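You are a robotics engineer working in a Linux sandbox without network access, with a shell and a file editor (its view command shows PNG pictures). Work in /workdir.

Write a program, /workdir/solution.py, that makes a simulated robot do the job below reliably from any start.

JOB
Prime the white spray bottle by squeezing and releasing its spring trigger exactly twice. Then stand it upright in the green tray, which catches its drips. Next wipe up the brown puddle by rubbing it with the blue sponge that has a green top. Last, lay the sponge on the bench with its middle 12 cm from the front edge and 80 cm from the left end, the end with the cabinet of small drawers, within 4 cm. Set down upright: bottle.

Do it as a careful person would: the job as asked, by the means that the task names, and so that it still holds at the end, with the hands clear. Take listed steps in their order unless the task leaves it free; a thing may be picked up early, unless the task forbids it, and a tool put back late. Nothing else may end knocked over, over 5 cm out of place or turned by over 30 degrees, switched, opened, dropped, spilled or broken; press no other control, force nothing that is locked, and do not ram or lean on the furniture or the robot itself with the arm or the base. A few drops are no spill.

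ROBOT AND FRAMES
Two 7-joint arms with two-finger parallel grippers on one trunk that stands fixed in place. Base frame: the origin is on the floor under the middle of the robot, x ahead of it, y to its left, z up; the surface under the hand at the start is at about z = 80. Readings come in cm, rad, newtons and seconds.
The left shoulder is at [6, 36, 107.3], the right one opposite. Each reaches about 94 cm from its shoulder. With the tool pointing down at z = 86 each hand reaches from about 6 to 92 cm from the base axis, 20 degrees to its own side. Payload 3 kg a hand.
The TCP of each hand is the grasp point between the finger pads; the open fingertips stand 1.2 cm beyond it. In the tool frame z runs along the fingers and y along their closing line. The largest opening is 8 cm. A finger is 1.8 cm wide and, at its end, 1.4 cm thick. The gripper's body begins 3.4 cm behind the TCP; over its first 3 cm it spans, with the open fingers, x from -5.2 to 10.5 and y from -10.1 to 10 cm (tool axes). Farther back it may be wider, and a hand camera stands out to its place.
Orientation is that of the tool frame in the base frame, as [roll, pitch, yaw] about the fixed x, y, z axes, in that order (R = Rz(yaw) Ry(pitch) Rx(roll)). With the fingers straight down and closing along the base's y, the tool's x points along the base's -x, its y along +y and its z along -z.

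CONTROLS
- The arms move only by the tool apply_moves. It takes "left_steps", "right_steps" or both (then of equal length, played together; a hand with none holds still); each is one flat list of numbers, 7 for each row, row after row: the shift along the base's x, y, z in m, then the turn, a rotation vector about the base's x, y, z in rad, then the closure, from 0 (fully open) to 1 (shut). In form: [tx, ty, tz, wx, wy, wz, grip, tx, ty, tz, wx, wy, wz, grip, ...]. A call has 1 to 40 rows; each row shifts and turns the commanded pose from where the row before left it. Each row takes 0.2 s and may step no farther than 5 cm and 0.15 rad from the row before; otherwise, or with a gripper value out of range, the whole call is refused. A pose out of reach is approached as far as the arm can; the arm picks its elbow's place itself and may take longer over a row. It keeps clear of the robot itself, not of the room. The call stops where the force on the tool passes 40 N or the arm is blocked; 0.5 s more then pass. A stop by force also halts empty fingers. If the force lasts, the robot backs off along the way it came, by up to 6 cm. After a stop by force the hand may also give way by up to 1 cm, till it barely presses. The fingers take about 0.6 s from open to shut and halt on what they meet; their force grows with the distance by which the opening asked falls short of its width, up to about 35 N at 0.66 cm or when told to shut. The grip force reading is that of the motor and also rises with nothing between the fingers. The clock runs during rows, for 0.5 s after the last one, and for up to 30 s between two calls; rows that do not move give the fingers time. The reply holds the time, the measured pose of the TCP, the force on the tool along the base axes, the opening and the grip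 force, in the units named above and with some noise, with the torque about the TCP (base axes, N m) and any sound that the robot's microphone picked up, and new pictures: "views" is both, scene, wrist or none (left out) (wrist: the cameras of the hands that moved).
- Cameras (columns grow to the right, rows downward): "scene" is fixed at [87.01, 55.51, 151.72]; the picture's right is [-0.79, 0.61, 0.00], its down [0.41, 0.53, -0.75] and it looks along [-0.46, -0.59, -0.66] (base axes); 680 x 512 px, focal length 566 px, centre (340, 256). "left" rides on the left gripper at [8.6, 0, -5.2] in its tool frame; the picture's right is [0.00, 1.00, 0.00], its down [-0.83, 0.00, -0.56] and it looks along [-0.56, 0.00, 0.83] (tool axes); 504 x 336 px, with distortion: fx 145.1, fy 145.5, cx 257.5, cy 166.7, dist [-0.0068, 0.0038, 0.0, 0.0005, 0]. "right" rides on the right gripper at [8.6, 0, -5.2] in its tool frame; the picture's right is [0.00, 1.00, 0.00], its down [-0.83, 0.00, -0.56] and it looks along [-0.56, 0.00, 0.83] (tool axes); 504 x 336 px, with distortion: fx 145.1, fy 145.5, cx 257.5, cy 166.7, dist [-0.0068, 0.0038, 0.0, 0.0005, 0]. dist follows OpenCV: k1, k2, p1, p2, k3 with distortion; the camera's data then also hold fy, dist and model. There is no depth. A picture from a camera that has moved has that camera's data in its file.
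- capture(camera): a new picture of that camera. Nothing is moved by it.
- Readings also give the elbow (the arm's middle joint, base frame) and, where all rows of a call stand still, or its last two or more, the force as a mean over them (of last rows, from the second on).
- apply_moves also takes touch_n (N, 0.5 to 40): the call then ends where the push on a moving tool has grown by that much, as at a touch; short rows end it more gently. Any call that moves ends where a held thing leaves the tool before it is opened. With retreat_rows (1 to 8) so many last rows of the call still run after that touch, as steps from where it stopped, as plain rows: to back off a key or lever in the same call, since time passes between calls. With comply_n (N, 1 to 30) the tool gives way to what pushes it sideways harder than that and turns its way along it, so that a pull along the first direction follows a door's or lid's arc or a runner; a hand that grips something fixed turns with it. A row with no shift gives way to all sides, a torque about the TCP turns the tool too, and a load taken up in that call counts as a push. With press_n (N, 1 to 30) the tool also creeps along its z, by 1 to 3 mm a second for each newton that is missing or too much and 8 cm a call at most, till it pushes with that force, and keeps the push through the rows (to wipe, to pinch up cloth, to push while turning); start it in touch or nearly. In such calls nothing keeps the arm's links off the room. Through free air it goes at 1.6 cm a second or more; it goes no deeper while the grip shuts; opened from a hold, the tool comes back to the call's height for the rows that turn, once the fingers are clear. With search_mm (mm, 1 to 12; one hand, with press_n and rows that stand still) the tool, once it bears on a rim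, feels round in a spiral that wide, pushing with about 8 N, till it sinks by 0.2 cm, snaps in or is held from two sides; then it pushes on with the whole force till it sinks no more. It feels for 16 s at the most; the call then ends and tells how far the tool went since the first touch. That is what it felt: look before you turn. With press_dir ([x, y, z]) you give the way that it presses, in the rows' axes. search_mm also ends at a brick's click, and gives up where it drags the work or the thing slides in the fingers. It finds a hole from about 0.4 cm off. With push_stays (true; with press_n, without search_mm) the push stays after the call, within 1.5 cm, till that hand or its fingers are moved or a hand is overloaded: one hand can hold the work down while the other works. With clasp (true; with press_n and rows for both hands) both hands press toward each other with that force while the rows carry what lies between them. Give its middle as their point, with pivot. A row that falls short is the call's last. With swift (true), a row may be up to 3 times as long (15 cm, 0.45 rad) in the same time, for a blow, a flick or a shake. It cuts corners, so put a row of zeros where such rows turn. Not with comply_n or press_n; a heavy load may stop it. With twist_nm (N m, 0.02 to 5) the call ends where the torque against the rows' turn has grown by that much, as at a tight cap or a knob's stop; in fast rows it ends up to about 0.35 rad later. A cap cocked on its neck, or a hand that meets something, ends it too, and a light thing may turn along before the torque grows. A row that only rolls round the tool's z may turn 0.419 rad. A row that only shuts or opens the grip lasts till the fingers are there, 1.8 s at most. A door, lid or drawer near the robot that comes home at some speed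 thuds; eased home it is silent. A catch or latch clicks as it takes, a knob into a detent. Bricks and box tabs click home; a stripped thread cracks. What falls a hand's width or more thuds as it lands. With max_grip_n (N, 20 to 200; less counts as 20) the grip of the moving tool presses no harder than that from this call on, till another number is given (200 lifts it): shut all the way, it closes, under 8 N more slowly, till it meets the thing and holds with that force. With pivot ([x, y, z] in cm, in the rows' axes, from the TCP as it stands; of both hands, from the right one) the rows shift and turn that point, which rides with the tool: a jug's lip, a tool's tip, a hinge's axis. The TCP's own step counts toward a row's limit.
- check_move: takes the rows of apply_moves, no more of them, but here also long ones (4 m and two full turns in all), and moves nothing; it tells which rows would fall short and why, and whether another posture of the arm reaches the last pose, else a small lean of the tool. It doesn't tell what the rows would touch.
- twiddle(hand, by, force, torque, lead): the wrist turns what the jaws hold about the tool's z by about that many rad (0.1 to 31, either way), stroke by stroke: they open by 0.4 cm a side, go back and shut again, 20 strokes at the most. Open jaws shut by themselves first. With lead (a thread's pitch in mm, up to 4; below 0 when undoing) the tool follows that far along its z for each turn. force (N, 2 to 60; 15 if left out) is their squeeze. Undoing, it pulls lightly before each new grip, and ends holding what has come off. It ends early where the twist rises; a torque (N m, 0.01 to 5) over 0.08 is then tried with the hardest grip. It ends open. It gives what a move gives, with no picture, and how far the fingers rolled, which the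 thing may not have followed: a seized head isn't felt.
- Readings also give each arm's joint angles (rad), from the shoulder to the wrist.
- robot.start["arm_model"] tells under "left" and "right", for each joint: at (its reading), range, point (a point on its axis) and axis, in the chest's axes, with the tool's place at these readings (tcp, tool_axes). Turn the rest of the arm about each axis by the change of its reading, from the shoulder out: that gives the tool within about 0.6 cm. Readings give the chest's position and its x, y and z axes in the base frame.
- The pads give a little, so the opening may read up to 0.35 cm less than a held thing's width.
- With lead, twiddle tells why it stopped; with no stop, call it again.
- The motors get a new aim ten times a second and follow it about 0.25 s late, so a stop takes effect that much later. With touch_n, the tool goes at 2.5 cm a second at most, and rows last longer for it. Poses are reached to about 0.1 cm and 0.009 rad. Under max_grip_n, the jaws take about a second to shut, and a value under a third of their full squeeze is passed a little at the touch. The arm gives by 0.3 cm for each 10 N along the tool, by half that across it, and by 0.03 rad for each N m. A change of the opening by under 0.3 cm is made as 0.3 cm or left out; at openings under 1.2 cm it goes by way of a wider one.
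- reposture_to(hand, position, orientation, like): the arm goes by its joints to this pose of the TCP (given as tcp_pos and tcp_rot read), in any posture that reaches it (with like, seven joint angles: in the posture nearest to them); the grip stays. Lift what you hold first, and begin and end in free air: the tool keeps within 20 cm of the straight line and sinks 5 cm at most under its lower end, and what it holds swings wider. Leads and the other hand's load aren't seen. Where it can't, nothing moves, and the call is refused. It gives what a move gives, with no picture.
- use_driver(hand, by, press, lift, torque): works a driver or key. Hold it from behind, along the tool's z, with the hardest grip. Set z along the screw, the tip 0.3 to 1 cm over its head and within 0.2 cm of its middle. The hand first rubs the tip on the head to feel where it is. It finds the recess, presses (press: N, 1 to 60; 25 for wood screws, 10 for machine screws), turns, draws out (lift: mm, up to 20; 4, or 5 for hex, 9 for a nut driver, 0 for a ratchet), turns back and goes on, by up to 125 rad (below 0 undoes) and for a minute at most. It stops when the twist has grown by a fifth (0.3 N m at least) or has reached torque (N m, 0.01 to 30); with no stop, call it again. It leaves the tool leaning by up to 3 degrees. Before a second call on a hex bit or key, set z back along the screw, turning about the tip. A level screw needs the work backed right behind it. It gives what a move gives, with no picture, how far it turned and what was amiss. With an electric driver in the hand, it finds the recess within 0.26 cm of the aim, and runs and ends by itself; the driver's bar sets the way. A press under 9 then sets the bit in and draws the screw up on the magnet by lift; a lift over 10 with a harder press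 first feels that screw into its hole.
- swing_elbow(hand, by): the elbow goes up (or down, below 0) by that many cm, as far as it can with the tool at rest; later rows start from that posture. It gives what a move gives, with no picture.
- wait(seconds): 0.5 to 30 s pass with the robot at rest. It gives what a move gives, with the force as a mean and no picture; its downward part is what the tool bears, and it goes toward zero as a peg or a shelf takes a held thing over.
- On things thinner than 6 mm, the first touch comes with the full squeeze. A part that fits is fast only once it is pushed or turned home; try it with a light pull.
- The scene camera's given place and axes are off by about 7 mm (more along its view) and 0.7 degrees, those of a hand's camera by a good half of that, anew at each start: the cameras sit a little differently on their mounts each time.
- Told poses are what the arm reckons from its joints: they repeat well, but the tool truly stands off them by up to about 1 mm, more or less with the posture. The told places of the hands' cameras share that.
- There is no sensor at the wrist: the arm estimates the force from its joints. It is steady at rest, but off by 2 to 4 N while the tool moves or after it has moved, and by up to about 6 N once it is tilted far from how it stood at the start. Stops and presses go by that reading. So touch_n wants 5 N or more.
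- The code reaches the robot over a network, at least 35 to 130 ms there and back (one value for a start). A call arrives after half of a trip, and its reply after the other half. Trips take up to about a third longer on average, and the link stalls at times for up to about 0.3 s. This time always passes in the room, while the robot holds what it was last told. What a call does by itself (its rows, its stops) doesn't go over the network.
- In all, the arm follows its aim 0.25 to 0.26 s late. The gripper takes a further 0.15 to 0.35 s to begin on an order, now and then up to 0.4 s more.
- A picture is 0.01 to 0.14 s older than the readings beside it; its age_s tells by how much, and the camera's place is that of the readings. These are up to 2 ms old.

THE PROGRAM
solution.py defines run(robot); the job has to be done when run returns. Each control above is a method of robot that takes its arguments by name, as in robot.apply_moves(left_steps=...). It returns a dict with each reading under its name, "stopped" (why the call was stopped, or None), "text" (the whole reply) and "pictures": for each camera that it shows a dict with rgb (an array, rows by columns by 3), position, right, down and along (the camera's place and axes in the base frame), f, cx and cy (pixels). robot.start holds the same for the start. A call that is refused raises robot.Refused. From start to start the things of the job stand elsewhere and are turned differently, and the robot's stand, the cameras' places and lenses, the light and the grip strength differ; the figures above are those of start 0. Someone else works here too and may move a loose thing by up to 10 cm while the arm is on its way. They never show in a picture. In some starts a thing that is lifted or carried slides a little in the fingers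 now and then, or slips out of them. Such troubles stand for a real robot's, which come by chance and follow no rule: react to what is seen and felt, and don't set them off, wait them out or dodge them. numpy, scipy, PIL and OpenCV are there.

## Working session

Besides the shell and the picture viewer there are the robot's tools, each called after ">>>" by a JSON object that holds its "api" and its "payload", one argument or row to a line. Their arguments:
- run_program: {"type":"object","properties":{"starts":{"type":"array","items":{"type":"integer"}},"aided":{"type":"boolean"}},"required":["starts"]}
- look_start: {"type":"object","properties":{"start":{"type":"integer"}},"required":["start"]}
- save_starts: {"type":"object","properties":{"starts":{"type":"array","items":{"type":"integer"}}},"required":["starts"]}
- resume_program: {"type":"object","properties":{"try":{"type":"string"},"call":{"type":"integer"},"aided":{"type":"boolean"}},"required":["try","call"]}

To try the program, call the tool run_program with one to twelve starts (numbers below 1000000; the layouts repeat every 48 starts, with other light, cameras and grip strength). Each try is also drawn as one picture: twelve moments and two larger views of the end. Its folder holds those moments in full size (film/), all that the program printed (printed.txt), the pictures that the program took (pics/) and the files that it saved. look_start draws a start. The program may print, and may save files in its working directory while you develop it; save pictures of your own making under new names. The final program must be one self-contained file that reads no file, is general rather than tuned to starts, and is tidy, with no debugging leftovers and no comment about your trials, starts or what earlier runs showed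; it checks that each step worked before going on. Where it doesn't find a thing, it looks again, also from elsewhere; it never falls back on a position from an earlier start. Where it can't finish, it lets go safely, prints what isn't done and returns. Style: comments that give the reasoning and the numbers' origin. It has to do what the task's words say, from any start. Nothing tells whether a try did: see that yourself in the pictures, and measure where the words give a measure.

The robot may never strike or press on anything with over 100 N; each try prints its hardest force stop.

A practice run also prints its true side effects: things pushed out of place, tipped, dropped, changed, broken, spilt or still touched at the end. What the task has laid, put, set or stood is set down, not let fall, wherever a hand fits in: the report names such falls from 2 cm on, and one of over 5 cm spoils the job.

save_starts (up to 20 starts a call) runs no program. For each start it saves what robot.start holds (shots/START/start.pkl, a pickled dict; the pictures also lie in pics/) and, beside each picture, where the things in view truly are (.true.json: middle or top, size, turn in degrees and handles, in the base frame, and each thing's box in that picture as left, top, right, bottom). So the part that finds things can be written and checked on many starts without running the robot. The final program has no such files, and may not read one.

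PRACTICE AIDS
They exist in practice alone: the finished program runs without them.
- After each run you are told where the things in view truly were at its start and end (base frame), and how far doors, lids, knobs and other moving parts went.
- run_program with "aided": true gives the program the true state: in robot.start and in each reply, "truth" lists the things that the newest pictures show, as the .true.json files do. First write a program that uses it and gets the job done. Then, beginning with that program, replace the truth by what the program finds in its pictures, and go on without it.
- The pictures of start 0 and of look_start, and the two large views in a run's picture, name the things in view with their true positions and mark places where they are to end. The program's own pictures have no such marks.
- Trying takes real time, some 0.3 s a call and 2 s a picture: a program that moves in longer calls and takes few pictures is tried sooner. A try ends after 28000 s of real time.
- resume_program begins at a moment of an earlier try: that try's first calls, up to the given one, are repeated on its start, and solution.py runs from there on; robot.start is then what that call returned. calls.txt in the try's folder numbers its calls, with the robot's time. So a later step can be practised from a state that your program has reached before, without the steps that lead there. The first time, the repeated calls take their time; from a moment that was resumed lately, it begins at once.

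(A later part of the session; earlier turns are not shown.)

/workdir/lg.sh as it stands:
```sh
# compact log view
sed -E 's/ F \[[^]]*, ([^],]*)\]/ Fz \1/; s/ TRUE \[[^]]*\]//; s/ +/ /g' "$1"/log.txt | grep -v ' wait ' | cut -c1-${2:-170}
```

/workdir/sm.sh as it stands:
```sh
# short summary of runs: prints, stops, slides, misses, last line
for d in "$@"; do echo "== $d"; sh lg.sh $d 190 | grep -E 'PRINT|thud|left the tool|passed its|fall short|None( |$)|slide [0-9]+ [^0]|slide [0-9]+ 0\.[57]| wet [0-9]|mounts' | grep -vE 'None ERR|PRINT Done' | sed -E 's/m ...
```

>>> {"api": "run_program", "payload": {
  "starts": [0,1,2,4,5,6,8,10,11,12,14,15],
  "aided": true
}}

```text
start 0: the program ran to its end; ended at 197 s after 122 calls; force stops 0; side effects: none; picture: runs/015_start0/film.png
truly, at the start (base frame, cm): bench cleaner bottle trigger middle [58.4, -15.8, 98.0], turned to -0.0 degrees (shut 0.0, open 20.0); bench cleaner bottle middle [55.3, -16.3, 91.2], turned -171.0 degrees; passed parts tray top [58.5, -33.8, 80.3], turned 155.0 degrees; sponge middle [68.5, 19.7, 81.6]; workbench front strip top [62.5, 20.0, 80.0], turned -90.0 degrees; passed parts tray middle [58.5, -33.8, 81.1], turned 155.0 degrees; soldering iron middle [92.3, -33.0, 84.0], turned -90.0 degrees; iron cord middle [89.1, -43.2, 80.8]; iron stand middle [93.0, -33.0, 82.5], turned -90.0 degrees; power bank middle [81.1, 23.7, 80.7], turned -85.0 degrees; cable tie middle [81.6, 11.5, 80.2], turned 91.0 degrees; splitter board middle [89.0, -10.0, 80.4], turned -82.0 degrees; splitter board middle [81.5, -2.5, 80.4], turned -102.0 degrees; pliers middle [86.9, -58.8, 80.8], turned -10.0 degrees
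truly, at the end (base frame, cm): bench cleaner bottle trigger middle [61.6, -35.2, 98.4], turned to -0.0 degrees (shut 0.0, open 20.0); bench cleaner bottle middle [58.8, -33.9, 91.6], turned 155.0 degrees; passed parts tray top [58.5, -33.8, 80.3], turned 155.0 degrees; sponge middle [61.8, 30.6, 81.6]; workbench front strip top [62.5, 20.0, 80.0], turned -90.0 degrees; power bank middle [81.1, 23.7, 80.7], turned -85.0 degrees
truly, parts that move: bench cleaner bottle trigger turns from 0 (shut) to 20 (open) degrees: -0 at the start, -0 to 20 on the way, -0 at the end
Done.

start 1: the program ran to its end; ended at 228 s after 156 calls; force stops 0; side effects: none; picture: runs/015_start1/film.png
truly, at the start (base frame, cm): bench cleaner bottle trigger middle [63.3, -9.3, 98.0], turned to -0.0 degrees (shut 0.0, open 20.0); bench cleaner bottle middle [64.7, -12.1, 91.2], turned -63.0 degrees; passed parts tray top [71.1, -46.8, 80.3], turned -72.0 degrees; sponge middle [72.3, 13.2, 81.6]; workbench front strip top [67.5, 15.0, 80.0], turned -90.0 degrees; passed parts tray middle [71.1, -46.8, 81.1], turned -72.0 degrees
truly, at the end (base frame, cm): bench cleaner bottle trigger middle [69.7, -43.4, 98.4], turned to -0.0 degrees (shut 0.0, open 20.0); bench cleaner bottle middle [70.7, -46.4, 91.6], turned -72.0 degrees; passed parts tray top [71.1, -46.8, 80.3], turned -72.0 degrees; sponge middle [67.1, 26.0, 81.6]; workbench front strip top [67.5, 15.0, 80.0], turned -90.0 degrees
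truly, parts that move: bench cleaner bottle trigger turns from 0 (shut) to 20 (open) degrees: -0 at the start, -0 to 20 on the way, -0 at the end
Done.

start 2: the program ran to its end; ended at 192 s after 122 calls; force stops 0; side effects: none; picture: runs/015_start2/film.png
truly, at the start (base frame, cm): bench cleaner bottle trigger middle [75.0, 0.6, 98.0], turned to -0.0 degrees (shut 0.0, open 20.0); bench cleaner bottle middle [72.3, 2.1, 91.2], turned 152.0 degrees; passed parts tray top [61.8, -38.6, 80.3], turned -15.0 degrees; sponge middle [68.1, 18.9, 81.6]; workbench front strip top [62.5, 20.0, 80.0], turned -90.0 degrees; power bank middle [81.1, 23.7, 80.7], turned -85.0 degrees; cable tie middle [81.6, 11.5, 80.2], turned 91.0 degrees; small nylon gear middle [83.0, 42.0, 80.4], turned -90.0 degrees; big speed controller middle [88.5, 27.9, 80.5], turned -63.0 degrees; brass standoff middle [79.7, 48.3, 80.2], turned -50.0 degrees; number two micro servo middle [88.5, 19.8, 80.6], turned -39.0 degrees; passed parts tray middle [61.8, -38.6, 81.1], turned -15.0 degrees; servo lead middle [86.7, 13.7, 80.3]; splitter board middle [81.5, -2.5, 80.4], turned -102.0 degrees; signal lead middle [92.7, 26.7, 80.3]; number one micro servo middle [93.7, 20.0, 80.6], turned -40.0 degrees
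truly, at the end (base frame, cm): bench cleaner bottle trigger middle [65.0, -39.4, 98.4], turned to -0.0 degrees (shut 0.0, open 20.0); bench cleaner bottle middle [62.1, -38.6, 91.6], turned 165.0 degrees; passed parts tray top [61.8, -38.6, 80.3], turned -15.0 degrees; sponge middle [62.3, 30.1, 81.6]; workbench front strip top [62.5, 20.0, 80.0], turned -90.0 degrees; power bank middle [81.1, 23.7, 80.7], turned -85.0 degrees
truly, parts that move: bench cleaner bottle trigger turns from 0 (shut) to 20 (open) degrees: -0 at the start, -0 to 20 on the way, -0 at the end
Done.

start 4: the program ran to its end; ended at 194 s after 124 calls; force stops 0; side effects: none; picture: runs/015_start4/film.png
truly, at the start (base frame, cm): bench cleaner bottle trigger middle [61.9, -14.9, 98.0], turned to -0.0 degrees (shut 0.0, open 20.0); bench cleaner bottle middle [59.5, -13.0, 91.2], turned 143.0 degrees; passed parts tray top [69.6, -39.2, 80.3], turned -57.0 degrees; sponge middle [71.1, 13.6, 81.6]; workbench front strip top [67.5, 15.0, 80.0], turned -90.0 degrees; passed parts tray middle [69.6, -39.2, 81.1], turned -57.0 degrees; power bank middle [86.1, 18.7, 80.7], turned -85.0 degrees; cable tie middle [86.6, 6.5, 80.2], turned 91.0 degrees
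truly, at the end (base frame, cm): bench cleaner bottle trigger middle [71.5, -41.9, 98.4], turned to -0.0 degrees (shut 0.0, open 20.0); bench cleaner bottle middle [69.9, -39.3, 91.6], turned 123.0 degrees; passed parts tray top [69.6, -39.2, 80.3], turned -57.0 degrees; sponge middle [67.2, 26.0, 81.6]; workbench front strip top [67.5, 15.0, 80.0], turned -90.0 degrees
truly, parts that move: bench cleaner bottle trigger turns from 0 (shut) to 20 (open) degrees: -0 at the start, -0 to 20 on the way, -0 at the end
Done.

start 5: the program ran to its end; ended at 193 s after 123 calls; force stops 0; side effects: none; picture: runs/015_start5/film.png
truly, at the start (base frame, cm): bench cleaner bottle trigger middle [64.1, -31.1, 98.0], turned to -0.0 degrees (shut 0.0, open 20.0); bench cleaner bottle middle [67.2, -30.6, 91.2], turned 8.0 degrees; passed parts tray top [57.3, -48.0, 80.3], turned 94.0 degrees; sponge middle [67.0, 20.0, 81.6]; workbench front strip top [62.5, 20.0, 80.0], turned -90.0 degrees; power bank middle [81.1, 23.7, 80.7], turned -85.0 degrees; passed parts tray middle [57.3, -48.0, 81.1], turned 94.0 degrees; cable tie middle [81.6, 11.5, 80.2], turned 91.0 degrees; servo lead middle [86.7, 13.7, 80.3]; number two micro servo middle [88.5, 19.8, 80.6], turned -39.0 degrees; big speed controller middle [88.5, 27.9, 80.5], turned -63.0 degrees; splitter board middle [81.5, -2.5, 80.4], turned -102.0 degrees; small nylon gear middle [83.0, 42.0, 80.4], turned -90.0 degrees; wire offcut middle [83.5, -23.1, 80.1], turned -30.0 degrees; signal lead middle [92.7, 26.7, 80.3]; number one micro servo middle [93.7, 20.0, 80.6], turned -40.0 degrees
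truly, at the end (base frame, cm): bench cleaner bottle trigger middle [57.8, -51.1, 98.4], turned to -0.0 degrees (shut 0.0, open 20.0); bench cleaner bottle middle [57.6, -48.1, 91.6], turned 95.0 degrees; passed parts tray top [57.3, -48.0, 80.3], turned 94.0 degrees; sponge middle [62.2, 30.5, 81.6]; workbench front strip top [62.5, 20.0, 80.0], turned -90.0 degrees; passed parts tray middle [57.3, -48.0, 81.1], turned 94.0 degrees; power bank middle [81.1, 23.7, 80.7], turned -85.0 degrees
truly, parts that move: bench cleaner bottle trigger turns from 0 (shut) to 20 (open) degrees: -0 at the start, -0 to 20 on the way, -0 at the end; number two servo shaft turns from -90 (shut) to 90 (open) degrees: 20 at the start, 20 to 20 on the way, 20 at the end
Done.

start 6: the program ran to its end; ended at 179 s after 124 calls; force stops 0; side effects: none; picture: runs/015_start6/film.png
truly, at the start (base frame, cm): bench cleaner bottle trigger middle [51.7, -6.9, 98.0], turned to -0.0 degrees (shut 0.0, open 20.0); bench cleaner bottle middle [54.2, -8.6, 91.2], turned -34.0 degrees; passed parts tray top [70.6, -16.7, 80.3], turned 14.0 degrees; sponge middle [68.6, 20.0, 81.6]; workbench front strip top [62.5, 20.0, 80.0], turned -90.0 degrees; passed parts tray middle [70.6, -16.7, 81.1], turned 14.0 degrees; wire offcut middle [83.5, -23.1, 80.1], turned -30.0 degrees; power bank middle [81.1, 23.7, 80.7], turned -85.0 degrees; splitter board middle [81.5, -2.5, 80.4], turned -102.0 degrees; cable tie middle [81.6, 11.5, 80.2], turned 91.0 degrees; soldering iron middle [92.3, -33.0, 84.0], turned -90.0 degrees; splitter board middle [89.0, -10.0, 80.4], turned -82.0 degrees
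truly, at the end (base frame, cm): bench cleaner bottle trigger middle [66.9, -17.6, 98.4], turned to -0.0 degrees (shut 0.0, open 20.0); bench cleaner bottle middle [69.9, -16.9, 91.6], turned 14.0 degrees; passed parts tray top [70.6, -16.7, 80.3], turned 14.0 degrees; sponge middle [62.0, 29.5, 81.6]; workbench front strip top [62.5, 20.0, 80.0], turned -90.0 degrees; power bank middle [81.1, 23.7, 80.7], turned -85.0 degrees
truly, parts that move: bench cleaner bottle trigger turns from 0 (shut) to 20 (open) degrees: -0 at the start, -0 to 20 on the way, -0 at the end
Done.

start 8: the program ran to its end; ended at 193 s after 124 calls; force stops 0; side effects: none; picture: runs/015_start8/film.png
truly, at the start (base frame, cm): bench cleaner bottle trigger middle [56.4, -6.0, 98.0], turned to -0.0 degrees (shut 0.0, open 20.0); bench cleaner bottle middle [59.5, -5.8, 91.2], turned 4.0 degrees; passed parts tray top [66.0, -43.6, 80.3], turned -101.0 degrees; sponge middle [67.0, 20.0, 81.6]; workbench front strip top [62.5, 20.0, 80.0], turned -90.0 degrees; passed parts tray middle [66.0, -43.6, 81.1], turned -101.0 degrees; power bank middle [81.1, 23.7, 80.7], turned -85.0 degrees; splitter board middle [81.5, -2.5, 80.4], turned -102.0 degrees; small nylon gear middle [83.0, 42.0, 80.4], turned -90.0 degrees; soldering iron middle [92.3, -33.0, 84.0], turned -90.0 degrees; brass standoff middle [79.7, 48.3, 80.2], turned -50.0 degrees; splitter board middle [89.0, -10.0, 80.4], turned -82.0 degrees; motor wire middle [87.1, 23.9, 80.3]; big speed controller middle [88.5, 27.9, 80.5], turned -63.0 degrees; motor wire middle [87.8, 24.1, 80.4]; cable tie middle [81.6, 11.5, 80.2], turned 91.0 degrees
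truly, at the end (base frame, cm): bench cleaner bottle trigger middle [65.3, -46.9, 98.4], turned to -0.0 degrees (shut 0.0, open 20.0); bench cleaner bottle middle [65.9, -43.8, 91.6], turned 79.0 degrees; passed parts tray top [66.0, -43.6, 80.3], turned -101.0 degrees; sponge middle [62.3, 29.6, 81.6]; workbench front strip top [62.5, 20.0, 80.0], turned -90.0 degrees; power bank middle [81.1, 23.7, 80.7], turned -85.0 degrees
truly, parts that move: bench cleaner bottle trigger turns from 0 (shut) to 20 (open) degrees: -0 at the start, -0 to 20 on the way, -0 at the end; number two servo shaft turns from -90 (shut) to 90 (open) degrees: 20 at the start, 20 to 20 on the way, 20 at the end
Done.

start 10: the program ran to its end; ended at 184 s after 122 calls; force stops 0; side effects: none; picture: runs/015_start10/film.png
truly, at the start (base frame, cm): bench cleaner bottle trigger middle [70.3, -1.7, 98.0], turned to -0.0 degrees (shut 0.0, open 20.0); bench cleaner bottle middle [71.2, 1.3, 91.2], turned 73.0 degrees; passed parts tray top [61.8, -15.1, 80.3], turned -158.0 degrees; sponge middle [72.0, 25.0, 81.6]; workbench front strip top [67.5, 25.0, 80.0], turned -90.0 degrees; passed parts tray middle [61.8, -15.1, 81.1], turned -158.0 degrees
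truly, at the end (base frame, cm): bench cleaner bottle trigger middle [59.3, -16.2, 98.4], turned to -0.0 degrees (shut 0.0, open 20.0); bench cleaner bottle middle [62.1, -15.0, 91.6], turned 22.0 degrees; passed parts tray top [61.8, -15.1, 80.3], turned -158.0 degrees; sponge middle [67.4, 34.6, 81.6]; workbench front strip top [67.5, 25.0, 80.0], turned -90.0 degrees
truly, parts that move: bench cleaner bottle trigger turns from 0 (shut) to 20 (open) degrees: -0 at the start, -0 to 20 on the way, -0 at the end; number two servo shaft turns from -90 (shut) to 90 (open) degrees: 20 at the start, 20 to 20 on the way, 20 at the end
Done.

start 11: the program ran to its end; ended at 244 s after 154 calls; force stops 0; side effects: none; picture: runs/015_start11/film.png
truly, at the start (base frame, cm): bench cleaner bottle trigger middle [57.6, -30.2, 98.0], turned to -0.0 degrees (shut 0.0, open 20.0); bench cleaner bottle middle [58.1, -27.1, 91.2], turned 79.0 degrees; passed parts tray top [68.1, -52.9, 80.3], turned -70.0 degrees; sponge middle [67.0, 20.0, 81.6]; workbench front strip top [62.5, 20.0, 80.0], turned -90.0 degrees; power bank middle [81.1, 23.7, 80.7], turned -85.0 degrees; cable tie middle [81.6, 11.5, 80.2], turned 91.0 degrees; servo lead middle [86.7, 13.7, 80.3]; passed parts tray middle [68.1, -52.9, 81.1], turned -70.0 degrees; number two micro servo middle [88.5, 19.8, 80.6], turned -39.0 degrees; big speed controller middle [88.5, 27.9, 80.5], turned -63.0 degrees; splitter board middle [81.5, -2.5, 80.4], turned -102.0 degrees
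truly, at the end (base frame, cm): bench cleaner bottle trigger middle [69.2, -56.1, 98.4], turned to -0.0 degrees (shut 0.0, open 20.0); bench cleaner bottle middle [68.2, -53.2, 91.6], turned 110.0 degrees; passed parts tray top [68.1, -52.9, 80.3], turned -70.0 degrees; sponge middle [61.8, 30.3, 81.6]; workbench front strip top [62.5, 20.0, 80.0], turned -90.0 degrees; power bank middle [81.1, 23.7, 80.7], turned -85.0 degrees
truly, parts that move: bench cleaner bottle trigger turns from 0 (shut) to 20 (open) degrees: -0 at the start, -0 to 20 on the way, -0 at the end; number two servo shaft turns from -90 (shut) to 90 (open) degrees: 20 at the start, 20 to 20 on the way, 20 at the end
Done.

start 12: the program ran to its end; ended at 264 s after 167 calls; force stops 0; side effects: none; picture: runs/015_start12/film.png
truly, at the start (base frame, cm): bench cleaner bottle trigger middle [76.7, -3.3, 98.0], turned to -0.0 degrees (shut 0.0, open 20.0); bench cleaner bottle middle [74.6, -5.5, 91.2], turned -134.0 degrees; passed parts tray top [66.8, -32.7, 80.3], turned 154.0 degrees; sponge middle [72.0, 25.0, 81.6]; workbench front strip top [67.5, 25.0, 80.0], turned -90.0 degrees; power bank middle [86.1, 28.7, 80.7], turned -85.0 degrees; cable tie middle [86.6, 16.5, 80.2], turned 91.0 degrees; passed parts tray middle [66.8, -32.7, 81.1], turned 154.0 degrees; servo lead middle [91.7, 18.7, 80.3]; motor wire middle [92.1, 28.9, 80.3]; splitter board middle [86.5, 2.5, 80.4], turned -102.0 degrees; motor wire middle [92.8, 29.1, 80.4]; wire offcut middle [85.0, -16.1, 80.1], turned -80.0 degrees; number two micro servo middle [93.5, 24.8, 80.6], turned -39.0 degrees; big speed controller middle [93.5, 32.9, 80.5], turned -63.0 degrees
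truly, at the end (base frame, cm): bench cleaner bottle trigger middle [69.9, -34.0, 98.4], turned to -0.0 degrees (shut 0.0, open 20.0); bench cleaner bottle middle [67.2, -32.6, 91.6], turned 153.0 degrees; passed parts tray top [66.8, -32.7, 80.3], turned 154.0 degrees; sponge middle [67.0, 34.2, 81.6]; workbench front strip top [67.5, 25.0, 80.0], turned -90.0 degrees
truly, parts that move: bench cleaner bottle trigger turns from 0 (shut) to 20 (open) degrees: -0 at the start, -0 to 20 on the way, -0 at the end; number two servo shaft turns from -90 (shut) to 90 (open) degrees: 20 at the start, 20 to 20 on the way, 20 at the end
stand_in_tray: the bottle has slid in the fingers and needs a new grip
stand_in_tray: the bottle has slid in the fingers and needs a new grip
Done.

start 14: the program ran to its end; ended at 194 s after 127 calls; force stops 0; side effects: none; picture: runs/015_start14/film.png
truly, at the start (base frame, cm): bench cleaner bottle trigger middle [70.8, 13.8, 98.0], turned to -0.0 degrees (shut 0.0, open 20.0); bench cleaner bottle middle [70.9, 10.7, 91.2], turned -89.0 degrees; passed parts tray top [60.1, -43.3, 80.3], turned -74.0 degrees; sponge middle [67.0, 25.0, 81.6]; workbench front strip top [62.5, 25.0, 80.0], turned -90.0 degrees; passed parts tray middle [60.1, -43.3, 81.1], turned -74.0 degrees; soldering iron middle [92.3, -28.0, 84.0], turned -90.0 degrees; splitter board middle [81.5, 2.5, 80.4], turned -102.0 degrees; splitter board middle [89.0, -5.0, 80.4], turned -82.0 degrees; iron stand middle [93.0, -28.0, 82.5], turned -90.0 degrees; iron cord middle [89.1, -38.2, 80.8]; power bank middle [81.1, 28.7, 80.7], turned -85.0 degrees
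truly, at the end (base frame, cm): bench cleaner bottle trigger middle [59.4, -40.7, 98.4], turned to -0.0 degrees (shut 0.0, open 20.0); bench cleaner bottle middle [60.3, -43.7, 91.6], turned -74.0 degrees; passed parts tray top [60.1, -43.3, 80.3], turned -74.0 degrees; sponge middle [62.1, 35.0, 81.6]; workbench front strip top [62.5, 25.0, 80.0], turned -90.0 degrees
truly, parts that move: bench cleaner bottle trigger turns from 0 (shut) to 20 (open) degrees: -0 at the start, -0 to 20 on the way, -0 at the end; number two servo shaft turns from -90 (shut) to 90 (open) degrees: 20 at the start, 20 to 20 on the way, 20 at the end
Done.

start 15: the program ran to its end; ended at 190 s after 122 calls; force stops 0; side effects: none; picture: runs/015_start15/film.png
truly, at the start (base frame, cm): bench cleaner bottle trigger middle [68.4, -27.1, 98.0], turned to -0.0 degrees (shut 0.0, open 20.0); bench cleaner bottle middle [66.1, -25.1, 91.2], turned 140.0 degrees; passed parts tray top [65.7, -49.2, 80.3], turned -112.0 degrees; sponge middle [72.0, 15.0, 81.6]; workbench front strip top [67.5, 15.0, 80.0], turned -90.0 degrees; passed parts tray middle [65.7, -49.2, 81.1], turned -112.0 degrees; wire offcut middle [85.0, -26.1, 80.1], turned -80.0 degrees
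truly, at the end (base frame, cm): bench cleaner bottle trigger middle [64.5, -52.4, 98.4], turned to -0.0 degrees (shut 0.0, open 20.0); bench cleaner bottle middle [65.6, -49.6, 91.6], turned 68.0 degrees; passed parts tray top [65.7, -49.2, 80.3], turned -112.0 degrees; sponge middle [67.0, 24.6, 81.6]; workbench front strip top [67.5, 15.0, 80.0], turned -90.0 degrees
truly, parts that move: bench cleaner bottle trigger turns from 0 (shut) to 20 (open) degrees: -0 at the start, -0 to 20 on the way, -0 at the end; number two servo shaft turns from -90 (shut) to 90 (open) degrees: 20 at the start, 20 to 20 on the way, 20 at the end
Done.
```

```bash
cd /workdir; ls; wc -l parts/*; sh sm.sh runs/015_* | cut -c1-200 | head -120
```

```text
__pycache__
build.sh
col.py
lg.sh
lib.py
ortho.py
padfit.py
padoff.pkl
parts
pics
runs
shots
show.py
sm.sh
solution.py
start0
study.py
t1.py
t2.py
t3.py
t4.py
tplan.py
tvis.py
v
  127 parts/00_head.py
  338 parts/10_vision.py
  200 parts/20_kin.py
  178 parts/30_robot.py
  510 parts/40_job.py
   67 parts/90_dev.py
   27 parts/e1.py
   43 parts/e2.py
   43 parts/e3.py
   18 parts/e4.py
   28 parts/e5.py
   56 parts/xcore.py
 1635 total
== runs/015_start0
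 wet 83 (2805, ([61.2 , 9.97]))
94 135.1 use_sponge/pick_sponge/grip apply l [68.55, 19.71, 82.25] Fz 0.1 w 2.37 g 18.6 stopped in row 3 (left hand): the held thing left the tool; the commanded pose is now the 
 wet 119 (0, '')
corner (([ 49.8 , 110.58, 80. ]), (0.0)) clicks 2 strokes 2 puddle (([57.05, 4.75]), ([65.55, 14.5 ])) cpu 6.704441804
== runs/015_start1
 wet 117 (2638, ([65.82, 4.67]))
 wet 153 (0, '')
corner (([ 55. , 105.99, 80. ]), (0.0)) clicks 2 strokes 2 puddle (([61.75, 0.25]), ([69.75, 9. ])) cpu 8.331005981999999
== runs/015_start10
 slide 52 0.75 true off [ 0.18 0.4 -1.31] tilt 0 yaw 1
 wet 84 (2677, ([65.6 , 14.64]))
 wet 119 (0, '')
corner (([ 55.4 , 114.61, 80. ]), (0.0)) clicks 2 strokes 2 puddle (([61.4 , 10.25]), ([69.65, 19. ])) cpu 5.923760511999999
== runs/015_start11
 wet 115 (2707, ([60.82, 9.78]))
126 184.4 use_sponge/pick_sponge/grip apply l [66.99, 20.06, 82.24] Fz 0.7 w 3.02 g 11.1 stopped in row 3 (left hand): the held thing left the tool; the commanded pose is now the 
 wet 151 (0, '')
corner (([ 49.8 , 110.47, 80. ]), (0.0)) clicks 2 strokes 2 puddle (([56.8, 5.5]), ([65.05, 14.25])) cpu 8.978570351
== runs/015_start12
 slide 57 2.0 true off [ 0.77 0.68 -1.12] tilt 4 yaw 0
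PRINT stand_in_tray: the bottle has slid in the fingers and needs a new grip
 slide 79 1.75 true off [ 0.56 0.04 -1.38] tilt 0 yaw -1
PRINT stand_in_tray: the bottle has slid in the fingers and needs a new grip
 wet 128 (2633, ([65.43, 14.8 ]))
 wet 164 (0, '')
corner (([ 55. , 114.56, 80. ]), (0.0)) clicks 2 strokes 2 puddle (([61.25, 10.25]), ([69.5 , 19.25])) cpu 10.033997729000001
== runs/015_start14
 wet 88 (2678, ([60.69, 14.66]))
99 137.2 use_sponge/pick_sponge/grip apply l [66.95, 25.03, 82.22] Fz 0.3 w 2.75 g 14.2 stopped in row 1 (left hand): the held thing left the tool; the commanded pose is now the 
 wet 124 (0, '')
corner (([ 50.2 , 115.04, 80. ]), (0.0)) clicks 2 strokes 2 puddle (([56.7 , 10.25]), ([64.95, 19. ])) cpu 8.389767201
== runs/015_start15
 wet 84 (2697, ([65.46, 4.66]))
 wet 119 (0, '')
corner (([ 55. , 104.76, 80. ]), (0.0)) clicks 2 strokes 2 puddle (([61.5, 0. ]), ([69.5, 9. ])) cpu 6.570197045
== runs/015_start2
 wet 84 (2606, ([60.68, 9.73]))
 wet 119 (0, '')
corner (([ 50.2, 110.2, 80. ]), (0.0)) clicks 2 strokes 2 puddle (([56.7 , 5.75]), ([64.7, 14. ])) cpu 6.377595361
== runs/015_start4
 wet 86 (2629, ([65.78, 4.67]))
97 136.2 use_sponge/pick_sponge/grip apply l [70.95, 13.52, 82.17] Fz 1.4 w 2.94 g 11.5 stopped in row 3 (left hand): the held thing left the tool; the commanded pose is now the 
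 wet 121 (0, '')
corner (([ 55. , 105.83, 80. ]), (0.0)) clicks 2 strokes 2 puddle (([61.75, 0.25]), ([70., 9.])) cpu 7.153623988
== runs/015_start5
 wet 84 (2704, ([60.67, 9.66]))
 wet 120 (0, '')
corner (([ 50.2 , 110.65, 80. ]), (0.0)) clicks 2 strokes 2 puddle (([56.7 , 5.25]), ([64.95, 14. ])) cpu 6.771329478
== runs/015_start6
 wet 85 (2685, ([60.45, 9.76]))
 wet 121 (0, '')
corner (([ 49.8, 109.5, 80. ]), (0.0)) clicks 2 strokes 2 puddle (([56.3, 5.5]), ([64.55, 14.25])) cpu 6.529894245
== runs/015_start8
 wet 86 (2679, ([60.53, 9.73]))
 wet 121 (0, '')
corner (([ 50.2 , 109.72, 80. ]), (0.0)) clicks 2 strokes 2 puddle (([56.45, 5.5 ]), ([64.7 , 14.25])) cpu 6.023112341
```

```bash
cd /workdir; cat parts/00_head.py parts/10_vision.py
```

```text
"""Prime the spray bottle, stand it in the tray, wipe up the puddle, put the sponge away.

Lengths are in cm and angles in rad, in the base frame unless a tool or a thing's own
frame is named. Things are found by fitting coloured outline models to pictures; the hand
cameras do the fine work, after their mounts have been measured on the finger pads.
"""
import itertools
from dataclasses import dataclass

import cv2
import numpy as np
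from scipy.ndimage import map_coordinates
from scipy.optimize import minimize
from scipy.spatial.transform import Rotation

HANDS = ("right", "left")
UP = np.array([0.0, 0.0, 1.0])
BENCH_Z = 80.0      # given height of the top; setting down and wiping go by touch
OPEN = 8.0          # widest opening of the jaws


class Trouble(Exception):
    """A step did not work; the text says what was amiss."""


# ---------------------------------------------------------------------------- geometry

def rotation(vector):
    return Rotation.from_rotvec(vector).as_matrix()


def turn_between(start, end):
    """Rotation vector, about the base axes, that takes one orientation to another."""
    return Rotation.from_matrix(end @ start.T).as_rotvec()


def heading(yaw):
    return np.array([np.cos(yaw), np.sin(yaw), 0.0])


def wrap(angle, period=2 * np.pi):
    return (angle + period / 2) % period - period / 2


def tool_frame(fingers, closing):
    """Orientation whose z runs along `fingers` and whose y runs along `closing`."""
    return np.column_stack([np.cross(closing, fingers), closing, fingers])


def hand_down(yaw, lean=0.0):
    """Fingers down, the camera looking toward `yaw`; `lean` swings the fingers that way."""
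    return tool_frame(heading(yaw) * np.sin(lean) - UP * np.cos(lean), heading(yaw + np.pi / 2))


@dataclass
class Pose:
    """Place and orientation of a tool or a thing."""
    position: np.ndarray
    axes: np.ndarray

    @property
    def yaw(self):
        return np.arctan2(self.axes[1, 0], self.axes[0, 0])

    def place(self, points):
        """Points given in this pose's own frame, in the base frame."""
        return np.asarray(points, float) @ self.axes.T + self.position

    def local(self, points):
        return (np.asarray(points, float) - self.position) @ self.axes

    def holding(self, other):
        """A pose given in this pose's own frame, in the base frame."""
        return Pose(self.place(other.position), self.axes @ other.axes)

    def inverse(self):
        return Pose(self.local(np.zeros(3)), self.axes.T)

    def shifted(self, shift):
        return Pose(self.position + shift, self.axes)

    def back(self, length):
        """A tool's pose drawn back along its fingers."""
        return self.shifted(-length * self.axes[:, 2])

    def toward(self, other, share):
        return Pose(self.position + share * (other.position - self.position),
                    rotation(share * turn_between(self.axes, other.axes)) @ self.axes)


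def standing(x, y, yaw):
    return Pose(np.array([x, y, BENCH_Z]), rotation(UP * yaw))


def gap(one, other):
    """Distance between two poses, seen from above."""
    return np.linalg.norm((one.position - other.position)[:2])


def steps_between(one, other, length, angle):
    """How many steps of at most that length and angle lead from one pose to the other."""
    return int(np.ceil(max(np.linalg.norm(other.position - one.position) / length,
                           np.linalg.norm(turn_between(one.axes, other.axes)) / angle, 1)))


def box(xs, ys, zs):
    return np.array(list(itertools.product(xs, ys, zs)), float)


def oval(half_x, half_y, z, squareness=2.0):
    """Points round a level superellipse; squareness 2 gives a plain ellipse."""
    angles = np.linspace(0, 2 * np.pi, 20, endpoint=False)
    x, y = (np.sign(v) * np.abs(v) ** (2 / squareness) for v in (np.cos(angles), np.sin(angles)))
    return np.column_stack([half_x * x, half_y * y, np.full(20, z)])


def rounded(half_x, half_y, radius, z):
    """Points round a level rectangle with rounded corners."""
    ring = oval(radius, radius, z)
    return ring + np.sign(ring + 1e-9) * [half_x - radius, half_y - radius, 0]


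def slab(profile, half_width):
    """A side profile, given as (x, z) corners, drawn out along y."""
    return np.array([[x, y, z] for x, z in profile for y in (-half_width, half_width)])


# ------------------------------------------------------------------------------ things

@dataclass
class Shape:
    """A thing as convex coloured parts, with the origin under its middle on the bench."""
    name: str
    parts: list          # (colour or None, corner points)
    marks: tuple         # the colours that tell it apart; the first is searched for
    anchors: list        # where the middle of a blob of that colour may lie on the thing
    period: float        # turn after which it looks the same
    least_match: float   # a true fit overlaps better than this, other things worse

    def solids(self, pose):
        return [pose.place(points) for _, points in self.parts]

    def marked(self):
        return np.vstack([points for colour, points in self.parts if colour in self.marks])


# Measured on pictures taken square from the side. The nozzle points along +x and the
# origin lies under the neck.
BOTTLE = Shape("bottle", [
    (None, np.vstack([oval(4.1, 2.6, 0.0, 2.6), oval(4.1, 2.6, 8.0, 2.6)])),       # label
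    ("white", np.vstack([oval(4.1, 2.6, 8.0, 2.6), oval(1.4, 1.4, 13.5)])),        # shoulder
    ("white", np.vstack([oval(1.35, 1.35, 13.5), oval(1.35, 1.35, 16.0)])),        # neck
    ("orange", np.vstack([oval(1.6, 1.6, 16.0), oval(1.6, 1.6, 18.0)])),           # collar
    ("orange", np.vstack([oval(1.05, 1.05, 18.0), oval(1.05, 1.05, 19.4)])),       # stem
    ("orange", slab([(3.95, 15.3), (4.45, 15.3), (4.7, 17.3), (4.1, 17.3)], 0.6)),  # trigger
    ("orange", slab([(4.1, 17.3), (4.7, 17.3), (4.1, 20.0), (3.3, 19.9)], 0.6)),
    ("orange", box((4.6, 5.8), (-0.75, 0.75), (20.5, 22.0))),                      # nozzle
    ("white", slab([(-1.6, 19.3), (0.8, 19.4), (4.5, 20.3), (4.5, 22.4), (-1.6, 22.4)], 1.2)),
    ("white", slab([(-1.6, 19.3), (-1.6, 22.4), (-2.6, 21.9), (-3.6, 18.5), (-3.3, 18.1)], 1.2)),
], ("orange",), [(0, 0, 17.0), (2.5, 0, 18.0), (5.0, 0, 20.5)], 2 * np.pi, 0.55)

TRAY = Shape("tray", [
    ("green", np.vstack([rounded(7.3, 4.8, 0.8, 0.0), rounded(7.5, 5.0, 0.8, 2.2)])),
], ("green",), [(0, 0, 1.0)], np.pi, 0.7)

SPONGE = Shape("sponge", [
    ("blue", np.vstack([rounded(4.5, 3.0, 0.7, 0.0), rounded(4.5, 3.0, 0.7, 2.4)])),
    ("green", np.vstack([rounded(4.5, 3.0, 0.7, 2.4), rounded(4.4, 2.9, 0.7, 3.2)])),
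], ("green", "blue"), [(0, 0, 3.0)], np.pi, 0.7)


# ---------------------------------------------------------------------------- pictures

def white_balance(rgb):
    """Colour of grey in a picture: walls, floor and robot are its least warm large share."""
    pixels = cv2.blur(rgb, (5, 5))[::4, ::4].reshape(-1, 3).astype(np.float32)
    pixels = pixels[(pixels.min(1) > 50) & (pixels.max(1) < 245)]
    warmth = (pixels[:, 0] - pixels[:, 2]) / (pixels[:, 0] + pixels[:, 2])
    low, high = np.percentile(warmth, [10, 35])
    grey = pixels[(warmth >= low) & (warmth <= high)]
    return np.median(grey / grey.mean(1, keepdims=True), axis=0)


class View:
    """A picture with its camera, and how strongly (-1 to 1) each pixel shows each colour."""

    def __init__(self, picture, grey, mount_error=np.zeros(4)):
        axes = np.array([picture["right"], picture["down"], picture["along"]], float)
        self.position = np.array(picture["position"], float) + mount_error[:3] @ axes
        self.axes = rotation(UP * mount_error[3]) @ axes
        self.focal = np.array([picture["f"], picture.get("fy", picture["f"])])
        self.centre = np.array([picture["cx"], picture["cy"]])
        self.dist = np.array(picture.get("dist", np.zeros(5)), float)
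        self.size = np.array(picture["rgb"].shape[1::-1])
        self.seen = np.ones(picture["rgb"].shape[:2], np.float32)
        red, green, blue = cv2.split(cv2.GaussianBlur(picture["rgb"] / grey, (0, 0), 0.6))
        self.bright = (red + green + blue) / 3
        # Typical warmth: sponge foam -0.4, greys 0, wood 0.13, orange and puddle over 0.5.
        # Typical greenness: red things under -0.2, tray and scourer 0.2, all else about 0.
        # Each threshold lies about halfway between a colour and its nearest neighbour.
        self.warmth = (red - blue) / (red + blue + 10)
        self.greenness = (2 * green - red - blue) / (2 * green + red + blue + 20)
        margins = {
            "orange": [(self.warmth - 0.36) / 0.12, (self.greenness + 0.12) / 0.04],
            "white": [(0.07 - np.abs(self.warmth)) / 0.04, (0.06 - self.greenness) / 0.03],
            "green": [(self.greenness - 0.09) / 0.05, (0.2 - self.warmth) / 0.05],
            "blue": [(-0.17 - self.warmth) / 0.08, (0.09 - self.greenness) / 0.05],
        }
        self.colours = {name: np.clip(np.minimum(*pair), -1, 1).astype(np.float32)
                        for name, pair in margins.items()}

    def depth(self, points):
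        return (points - self.position) @ self.axes[2]

    def project(self, points):
        local = (points - self.position) @ self.axes.T
        flat = np.clip(local[..., :2] / np.maximum(local[..., 2:], 0.5), -3, 3)
        x, y = flat[..., 0], flat[..., 1]
        r2 = x * x + y * y
        k1, k2, p1, p2, k3 = self.dist
        radial = 1 + r2 * (k1 + r2 * (k2 + r2 * k3))
        bent = np.stack([x * radial + 2 * p1 * x * y + p2 * (r2 + 2 * x * x),
                         y * radial + 2 * p2 * x * y + p1 * (r2 + 2 * y * y)], -1)
        return bent * self.focal + self.centre

    def at_height(self, pixel, z):
        """Where a pixel's ray meets a level plane (the slight distortion is left out)."""
        ray = np.r_[(pixel - self.centre) / self.focal, 1] @ self.axes
        length = (z - self.position[2]) / ray[2] if abs(ray[2]) > 0.05 else -1
        return self.position + length * ray if length > 0 else None

    def shows(self, points):
        """The share of these points that lies in the picture and is not hidden."""
        seen = map_coordinates(self.seen, self.project(points).T[::-1], order=0)
        return np.mean(seen * (self.depth(points) > 1))

    def hide(self, solids):
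        """Marks what lies behind these convex solids as not seen."""
        for points in solids:
            if self.depth(points).max() > 1:
                outline = cv2.convexHull(np.round(self.project(points)).astype(np.int32))
                cv2.fillConvexPoly(self.seen, outline, 0)

    def from_above(self, layer, xs, ys):
        """A layer resampled on a grid on the bench (rows along x); NaN where not seen."""
        points = np.stack(np.broadcast_arrays(xs[:, None], ys[None, :], BENCH_Z), -1)
        pixels = self.project(points).astype(np.float32)
        pixels[self.depth(points) < 1] = -10
        layer = np.where(self.seen > 0, layer, np.nan).astype(np.float32)
        return cv2.remap(layer, pixels, None, cv2.INTER_LINEAR, borderValue=np.nan)


class Patch:
    """The part of a view round a thing, enlarged so that outlines fit to under a pixel."""

    def __init__(self, view, shape, near, slack, pixels):
        self.view, self.shape = view, shape
        corners = np.vstack([points for colour, points in shape.parts if colour])
        spread = box(*[(-slack, slack)] * 2, (0,))
        around = view.project((near.place(corners)[:, None] + spread).reshape(-1, 3))
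        self.corner = np.clip(around.min(0) - 3, 0, view.size - 8)
        extent = np.clip(around.max(0) + 3, self.corner + 7, view.size - 1) - self.corner
        self.zoom = pixels / np.sqrt(extent.prod())
        warp = np.column_stack([np.eye(2), -self.corner]) * self.zoom
        size = tuple(int(n) for n in np.ceil(extent * self.zoom))
        self.seen = cv2.warpAffine(view.seen, warp, size)
        self.colours = {colour: cv2.warpAffine(view.colours[colour], warp, size) * self.seen
                        for colour in view.colours if any(colour == c for c, _ in shape.parts)}
        self.bounds = np.array([[p.min(0), p.max(0)] for _, p in shape.parts])
        self.points = np.vstack([p for _, p in shape.parts])
        self.splits = np.cumsum([len(p) for _, p in shape.parts])[:-1]
        self.codes = {colour: n + 2 for n, colour in enumerate(self.colours)} | {None: 1}

    def draw(self, pose):
        """Colour codes of the thing in this pose, its parts painted from far to near."""
        eye = (self.view.position - pose.position) @ pose.axes
        distances = np.linalg.norm(np.clip(eye, self.bounds[:, 0], self.bounds[:, 1]) - eye, axis=1)
        pixels = (self.view.project(pose.place(self.points)) - self.corner) * self.zoom
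        outlines = np.split(np.round(pixels * 8).astype(np.int32), self.splits)
        drawing = np.zeros(self.seen.shape, np.uint8)
        for n in np.argsort(-distances):
            code = self.codes[self.shape.parts[n][0]]
            cv2.fillConvexPoly(drawing, cv2.convexHull(outlines[n]), code, shift=3)
        return drawing

    def score(self, pose):
        """Pixels that agree with the pose less those that don't. White counts little, since
        walls and floor are as colourless as the bottle."""
        drawing = self.draw(pose)
        return sum((1 if colour in self.shape.marks else 0.15)
                   * layer[drawing == self.codes[colour]].sum()
                   for colour, layer in self.colours.items()) / self.zoom ** 2

    def match(self, pose):
        """Overlap over union of the drawn and the seen marks; 0 if too little of them shows."""
        drawing = self.draw(pose)
        cm = self.zoom * self.view.focal[0] / max(self.view.depth(pose.place(self.points)).mean(), 1)
        near = cv2.distanceTransform((drawing == 0).astype(np.uint8), cv2.DIST_L2, 3) < cm
        both = either = 0
        for colour in self.shape.marks:
            drawn = (drawing == self.codes[colour]) & (self.seen > 0.5)
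            shown = (self.colours[colour] > 0) & near & (drawing != self.codes[None])
            both += (drawn & shown).sum()
            either += (drawn | shown).sum()
        if "white" in self.colours and self.colours["white"][drawing == self.codes["white"]].sum() < 0:
            return 0.0
        enough = max(1.5 * cm ** 2, 25 * self.zoom ** 2)
        return both / either if both > enough else 0.0


def best_of(cost, start, steps):
    simplex = np.vstack([np.zeros(len(steps)), np.diag(steps)]) + start
    options = {"initial_simplex": simplex, "xatol": 0.01, "fatol": np.inf, "maxfev": 250}
    return minimize(cost, start, method="Nelder-Mead", options=options).x


def on_bench(values):
    """How a standing thing can differ from a guess: two shifts and a turn."""
    return Pose(np.array([values[0], values[1], 0.0]), rotation(UP * values[2]))


@dataclass
class Fit(Pose):
    """A pose found in a picture. The match decides whether it is believed, and among
    believable ones the score, which also counts how much of the picture they explain."""
    match: float
    score: float


def refine(view, shape, pose):
    """The pose close to the given one that agrees best with the view."""
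    for slack, pixels, steps in ((3.0, 150, (1.0, 1.0, 0.3)), (1.5, 260, (0.3, 0.3, 0.08))):
        patch = Patch(view, shape, pose, slack, pixels)
        change = best_of(lambda v: -patch.score(pose.holding(on_bench(v))), np.zeros(3), steps)
        pose = pose.holding(on_bench(change))
    return Fit(pose.position, pose.axes, patch.match(pose), patch.score(pose))


def slide(view, pose):
    """How far the held bottle has slid down from this pose; after 3 cm it would be out."""
    patch = Patch(view, BOTTLE, pose, 2.5, 260)
    return max(np.arange(0, 3, 0.25), key=lambda down: patch.score(pose.shifted(-UP * down)))


def search(view, shape):
    """A standing thing, if it is well in view anywhere in the arms' reach, else None."""
    mask = (view.colours[shape.marks[0]] * view.seen > 0).astype(np.uint8)
    _, _, stats, middles = cv2.connectedComponentsWithStats(mask)
    guesses = []
    for area, middle in zip(stats[1:, cv2.CC_STAT_AREA], middles[1:]):
        spots = [view.at_height(middle, BENCH_Z + z) for _, _, z in shape.anchors]
        spot = spots[0]
        if any(s is None for s in spots) or not (35 < spot[0] < 100 and abs(spot[1]) < 85):
            continue
        if area < 12 or area * (view.depth(spot) / view.focal[0]) ** 2 < 1.5:     # under 1.5 cm2
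            continue
        patch = Patch(view, shape, standing(*spot[:2], 0.0), 9.0, 150)
        poses = [standing(*(seen - anchor[0] * heading(yaw))[:2], yaw)
                 for seen, anchor in zip(spots, shape.anchors)
                 for yaw in np.arange(0, shape.period, np.pi / 8)]
        poses.sort(key=patch.score, reverse=True)
        other_way = [p for p in poses if abs(wrap(p.yaw - poses[0].yaw, shape.period)) > 1]
        guesses += [(patch.match(pose), pose) for pose in (poses[0], other_way[0])]
    guesses.sort(key=lambda guess: -guess[0])
    fits = [refine(view, shape, pose) for _, pose in guesses[:5]]
    fits = [fit for fit in fits
            if fit.match > shape.least_match and view.shows(fit.place(shape.marked())) > 0.6]
    return max(fits, key=lambda fit: fit.score, default=None)


def track(view, shape, pose):
    """A thing's present pose in a view: where it was expected or elsewhere, else None."""
    fit = refine(view, shape, pose)
    fits = [fit] if fit.match > shape.least_match else []
    if fit.match < shape.least_match + 0.1 or gap(fit, pose) > 1.5:
        fits.append(search(view, shape))
    return max(filter(None, fits), key=lambda f: f.score, default=None)


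def brown_patches(view, xs, ys):
    """Brown wet patches within a grid on the bench, each as the points that it covers."""
    brown = (view.from_above(view.warmth, xs, ys) > 0.28) & (view.from_above(view.greenness, xs, ys) > -0.12)
    count, labels = cv2.connectedComponents(brown.astype(np.uint8))
    cells = (np.nonzero(labels == n) for n in range(1, count))
    return [np.column_stack([xs[rows], ys[columns]]) for rows, columns in cells]


def wood_edge(warmth, across, along):
    """The straight line at which grey turns to wood as `across` grows, as (place at along = 0,
    slope), or None. `warmth` has a row for each value of `across`."""
    rise = np.zeros_like(warmth)
    tame = warmth.clip(-0.02, 0.16)     # so that no coloured thing outweighs the wood
    rise[2:-2] = np.nan_to_num(tame[4:] + tame[3:-1] - tame[1:-3] - tame[:-4]) / 2
    best = (0.03, None)     # wood is about 0.1 warmer than floor and wall; part may be hidden
    rows = np.arange(len(across))[:, None]
    for slope in np.linspace(-0.15, 0.15, 61):
        lines = rows + slope * (along - along.mean()) / (across[1] - across[0])
        columns = np.broadcast_to(np.arange(len(along)), lines.shape)
        strength = map_coordinates(rise, [lines, columns], order=1).mean(1)
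        if strength.max() > best[0]:
            best = (strength.max(), (across[strength.argmax()] - slope * along.mean(), slope))
    return best[1]


def bench_corner(view):
    """The bench's front left corner, with x pointing to its back and y to its left, or None."""
    xs, ys = np.arange(35, 80, 0.4), np.arange(view.position[1], view.position[1] + 35, 0.5)
    front = wood_edge(view.from_above(view.warmth, xs, ys), xs, ys)
    if front is None:
        return None
    # The end is sought along the first 20 cm behind the front edge, which are bare.
    xs = front[0] + front[1] * ys[-1] + np.arange(2, 20, 0.5)
    ys = np.arange(ys[0] + 80, ys[0], -0.4)
    end = wood_edge(view.from_above(view.warmth, xs, ys).T, ys, xs)
    if end is None:
        return None
    y = end[0] + end[1] * xs.mean()
    return standing(front[0] + front[1] * y, y, -np.arctan(front[1]))


def hand_solids(width):
    """Fingers and palm in the tool frame, a little over size, as the hand's camera sees them."""
    half = width / 2
    finger = np.vstack([box((-1.0, 1.0), (half - 0.1, half + 1.6), (1.3,)),
                        box((-1.2, 1.2), (half - 0.1, half + 2.9), (-3.6,))])
    return [finger, finger * [1, -1, 1], box((-2.0, 2.0), (-10, 10), (-6.0, -3.3))]


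def mount_error(pictures, tool):
    """How a hand's camera is shifted (along its own axes) and rolled from its told place.

    The open pads are dark boxes at known places in the tool frame, so their outlines give
    the answer. `tool` is the hand's pose at the last picture. Only the pads are
    dark in all the pictures, which sets them off from dark things behind them.
    """
    view = View(pictures[-1], np.ones(3))
    told_position, told_axes = view.position, view.axes
    lightest = np.log(np.max([p["rgb"].mean(2) for p in pictures], axis=0) + 20)
    pads = [tool.place(box((-0.92, 0.78), (side * 4.03, side * 4.96), (-0.42, 1.12)))
            for side in (-1, 1)]      # as fitted to many pictures of the open hand

    def contrast(error, image):
        view.position = told_position + error[:3] @ told_axes
        view.axes = rotation(UP * error[3] / 10) @ told_axes
        total = 0.0
        for pad in pads:
            corners = cv2.convexHull(view.project(pad).astype(np.float32))[:, 0]
            edges = np.roll(corners, -1, 0) - corners
            lengths = np.linalg.norm(edges, axis=1)
            outward = (edges[:, ::-1] * [1.5, -1.5] / lengths[:, None])[:, None]
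            spots = corners[:, None] + edges[:, None] * np.linspace(0.1, 0.9, 6)[:, None]
            outside, inside = (map_coordinates(image, (spots + s * outward).T[::-1], order=1)
                               for s in (1, -1))
            total += np.tanh((outside - inside) / 0.8).mean(0) @ lengths / lengths.sum()
        return total / 2

    # The grid spans about four times the stated error of the mount.
    soft, sharp = (cv2.GaussianBlur(lightest, (0, 0), sigma) for sigma in (2, 1))
    across = np.arange(-0.8, 0.9, 0.2)
    grid = itertools.product(across, across, np.arange(-1.8, 1.9, 0.3), [0])
    error = max(map(np.array, grid), key=lambda e: contrast(e, soft))
    error = best_of(lambda e: -contrast(e, sharp), error, [0.1] * 4)
    return error / [1, 1, 1, 10] if contrast(error, sharp) > 0.35 else None
```

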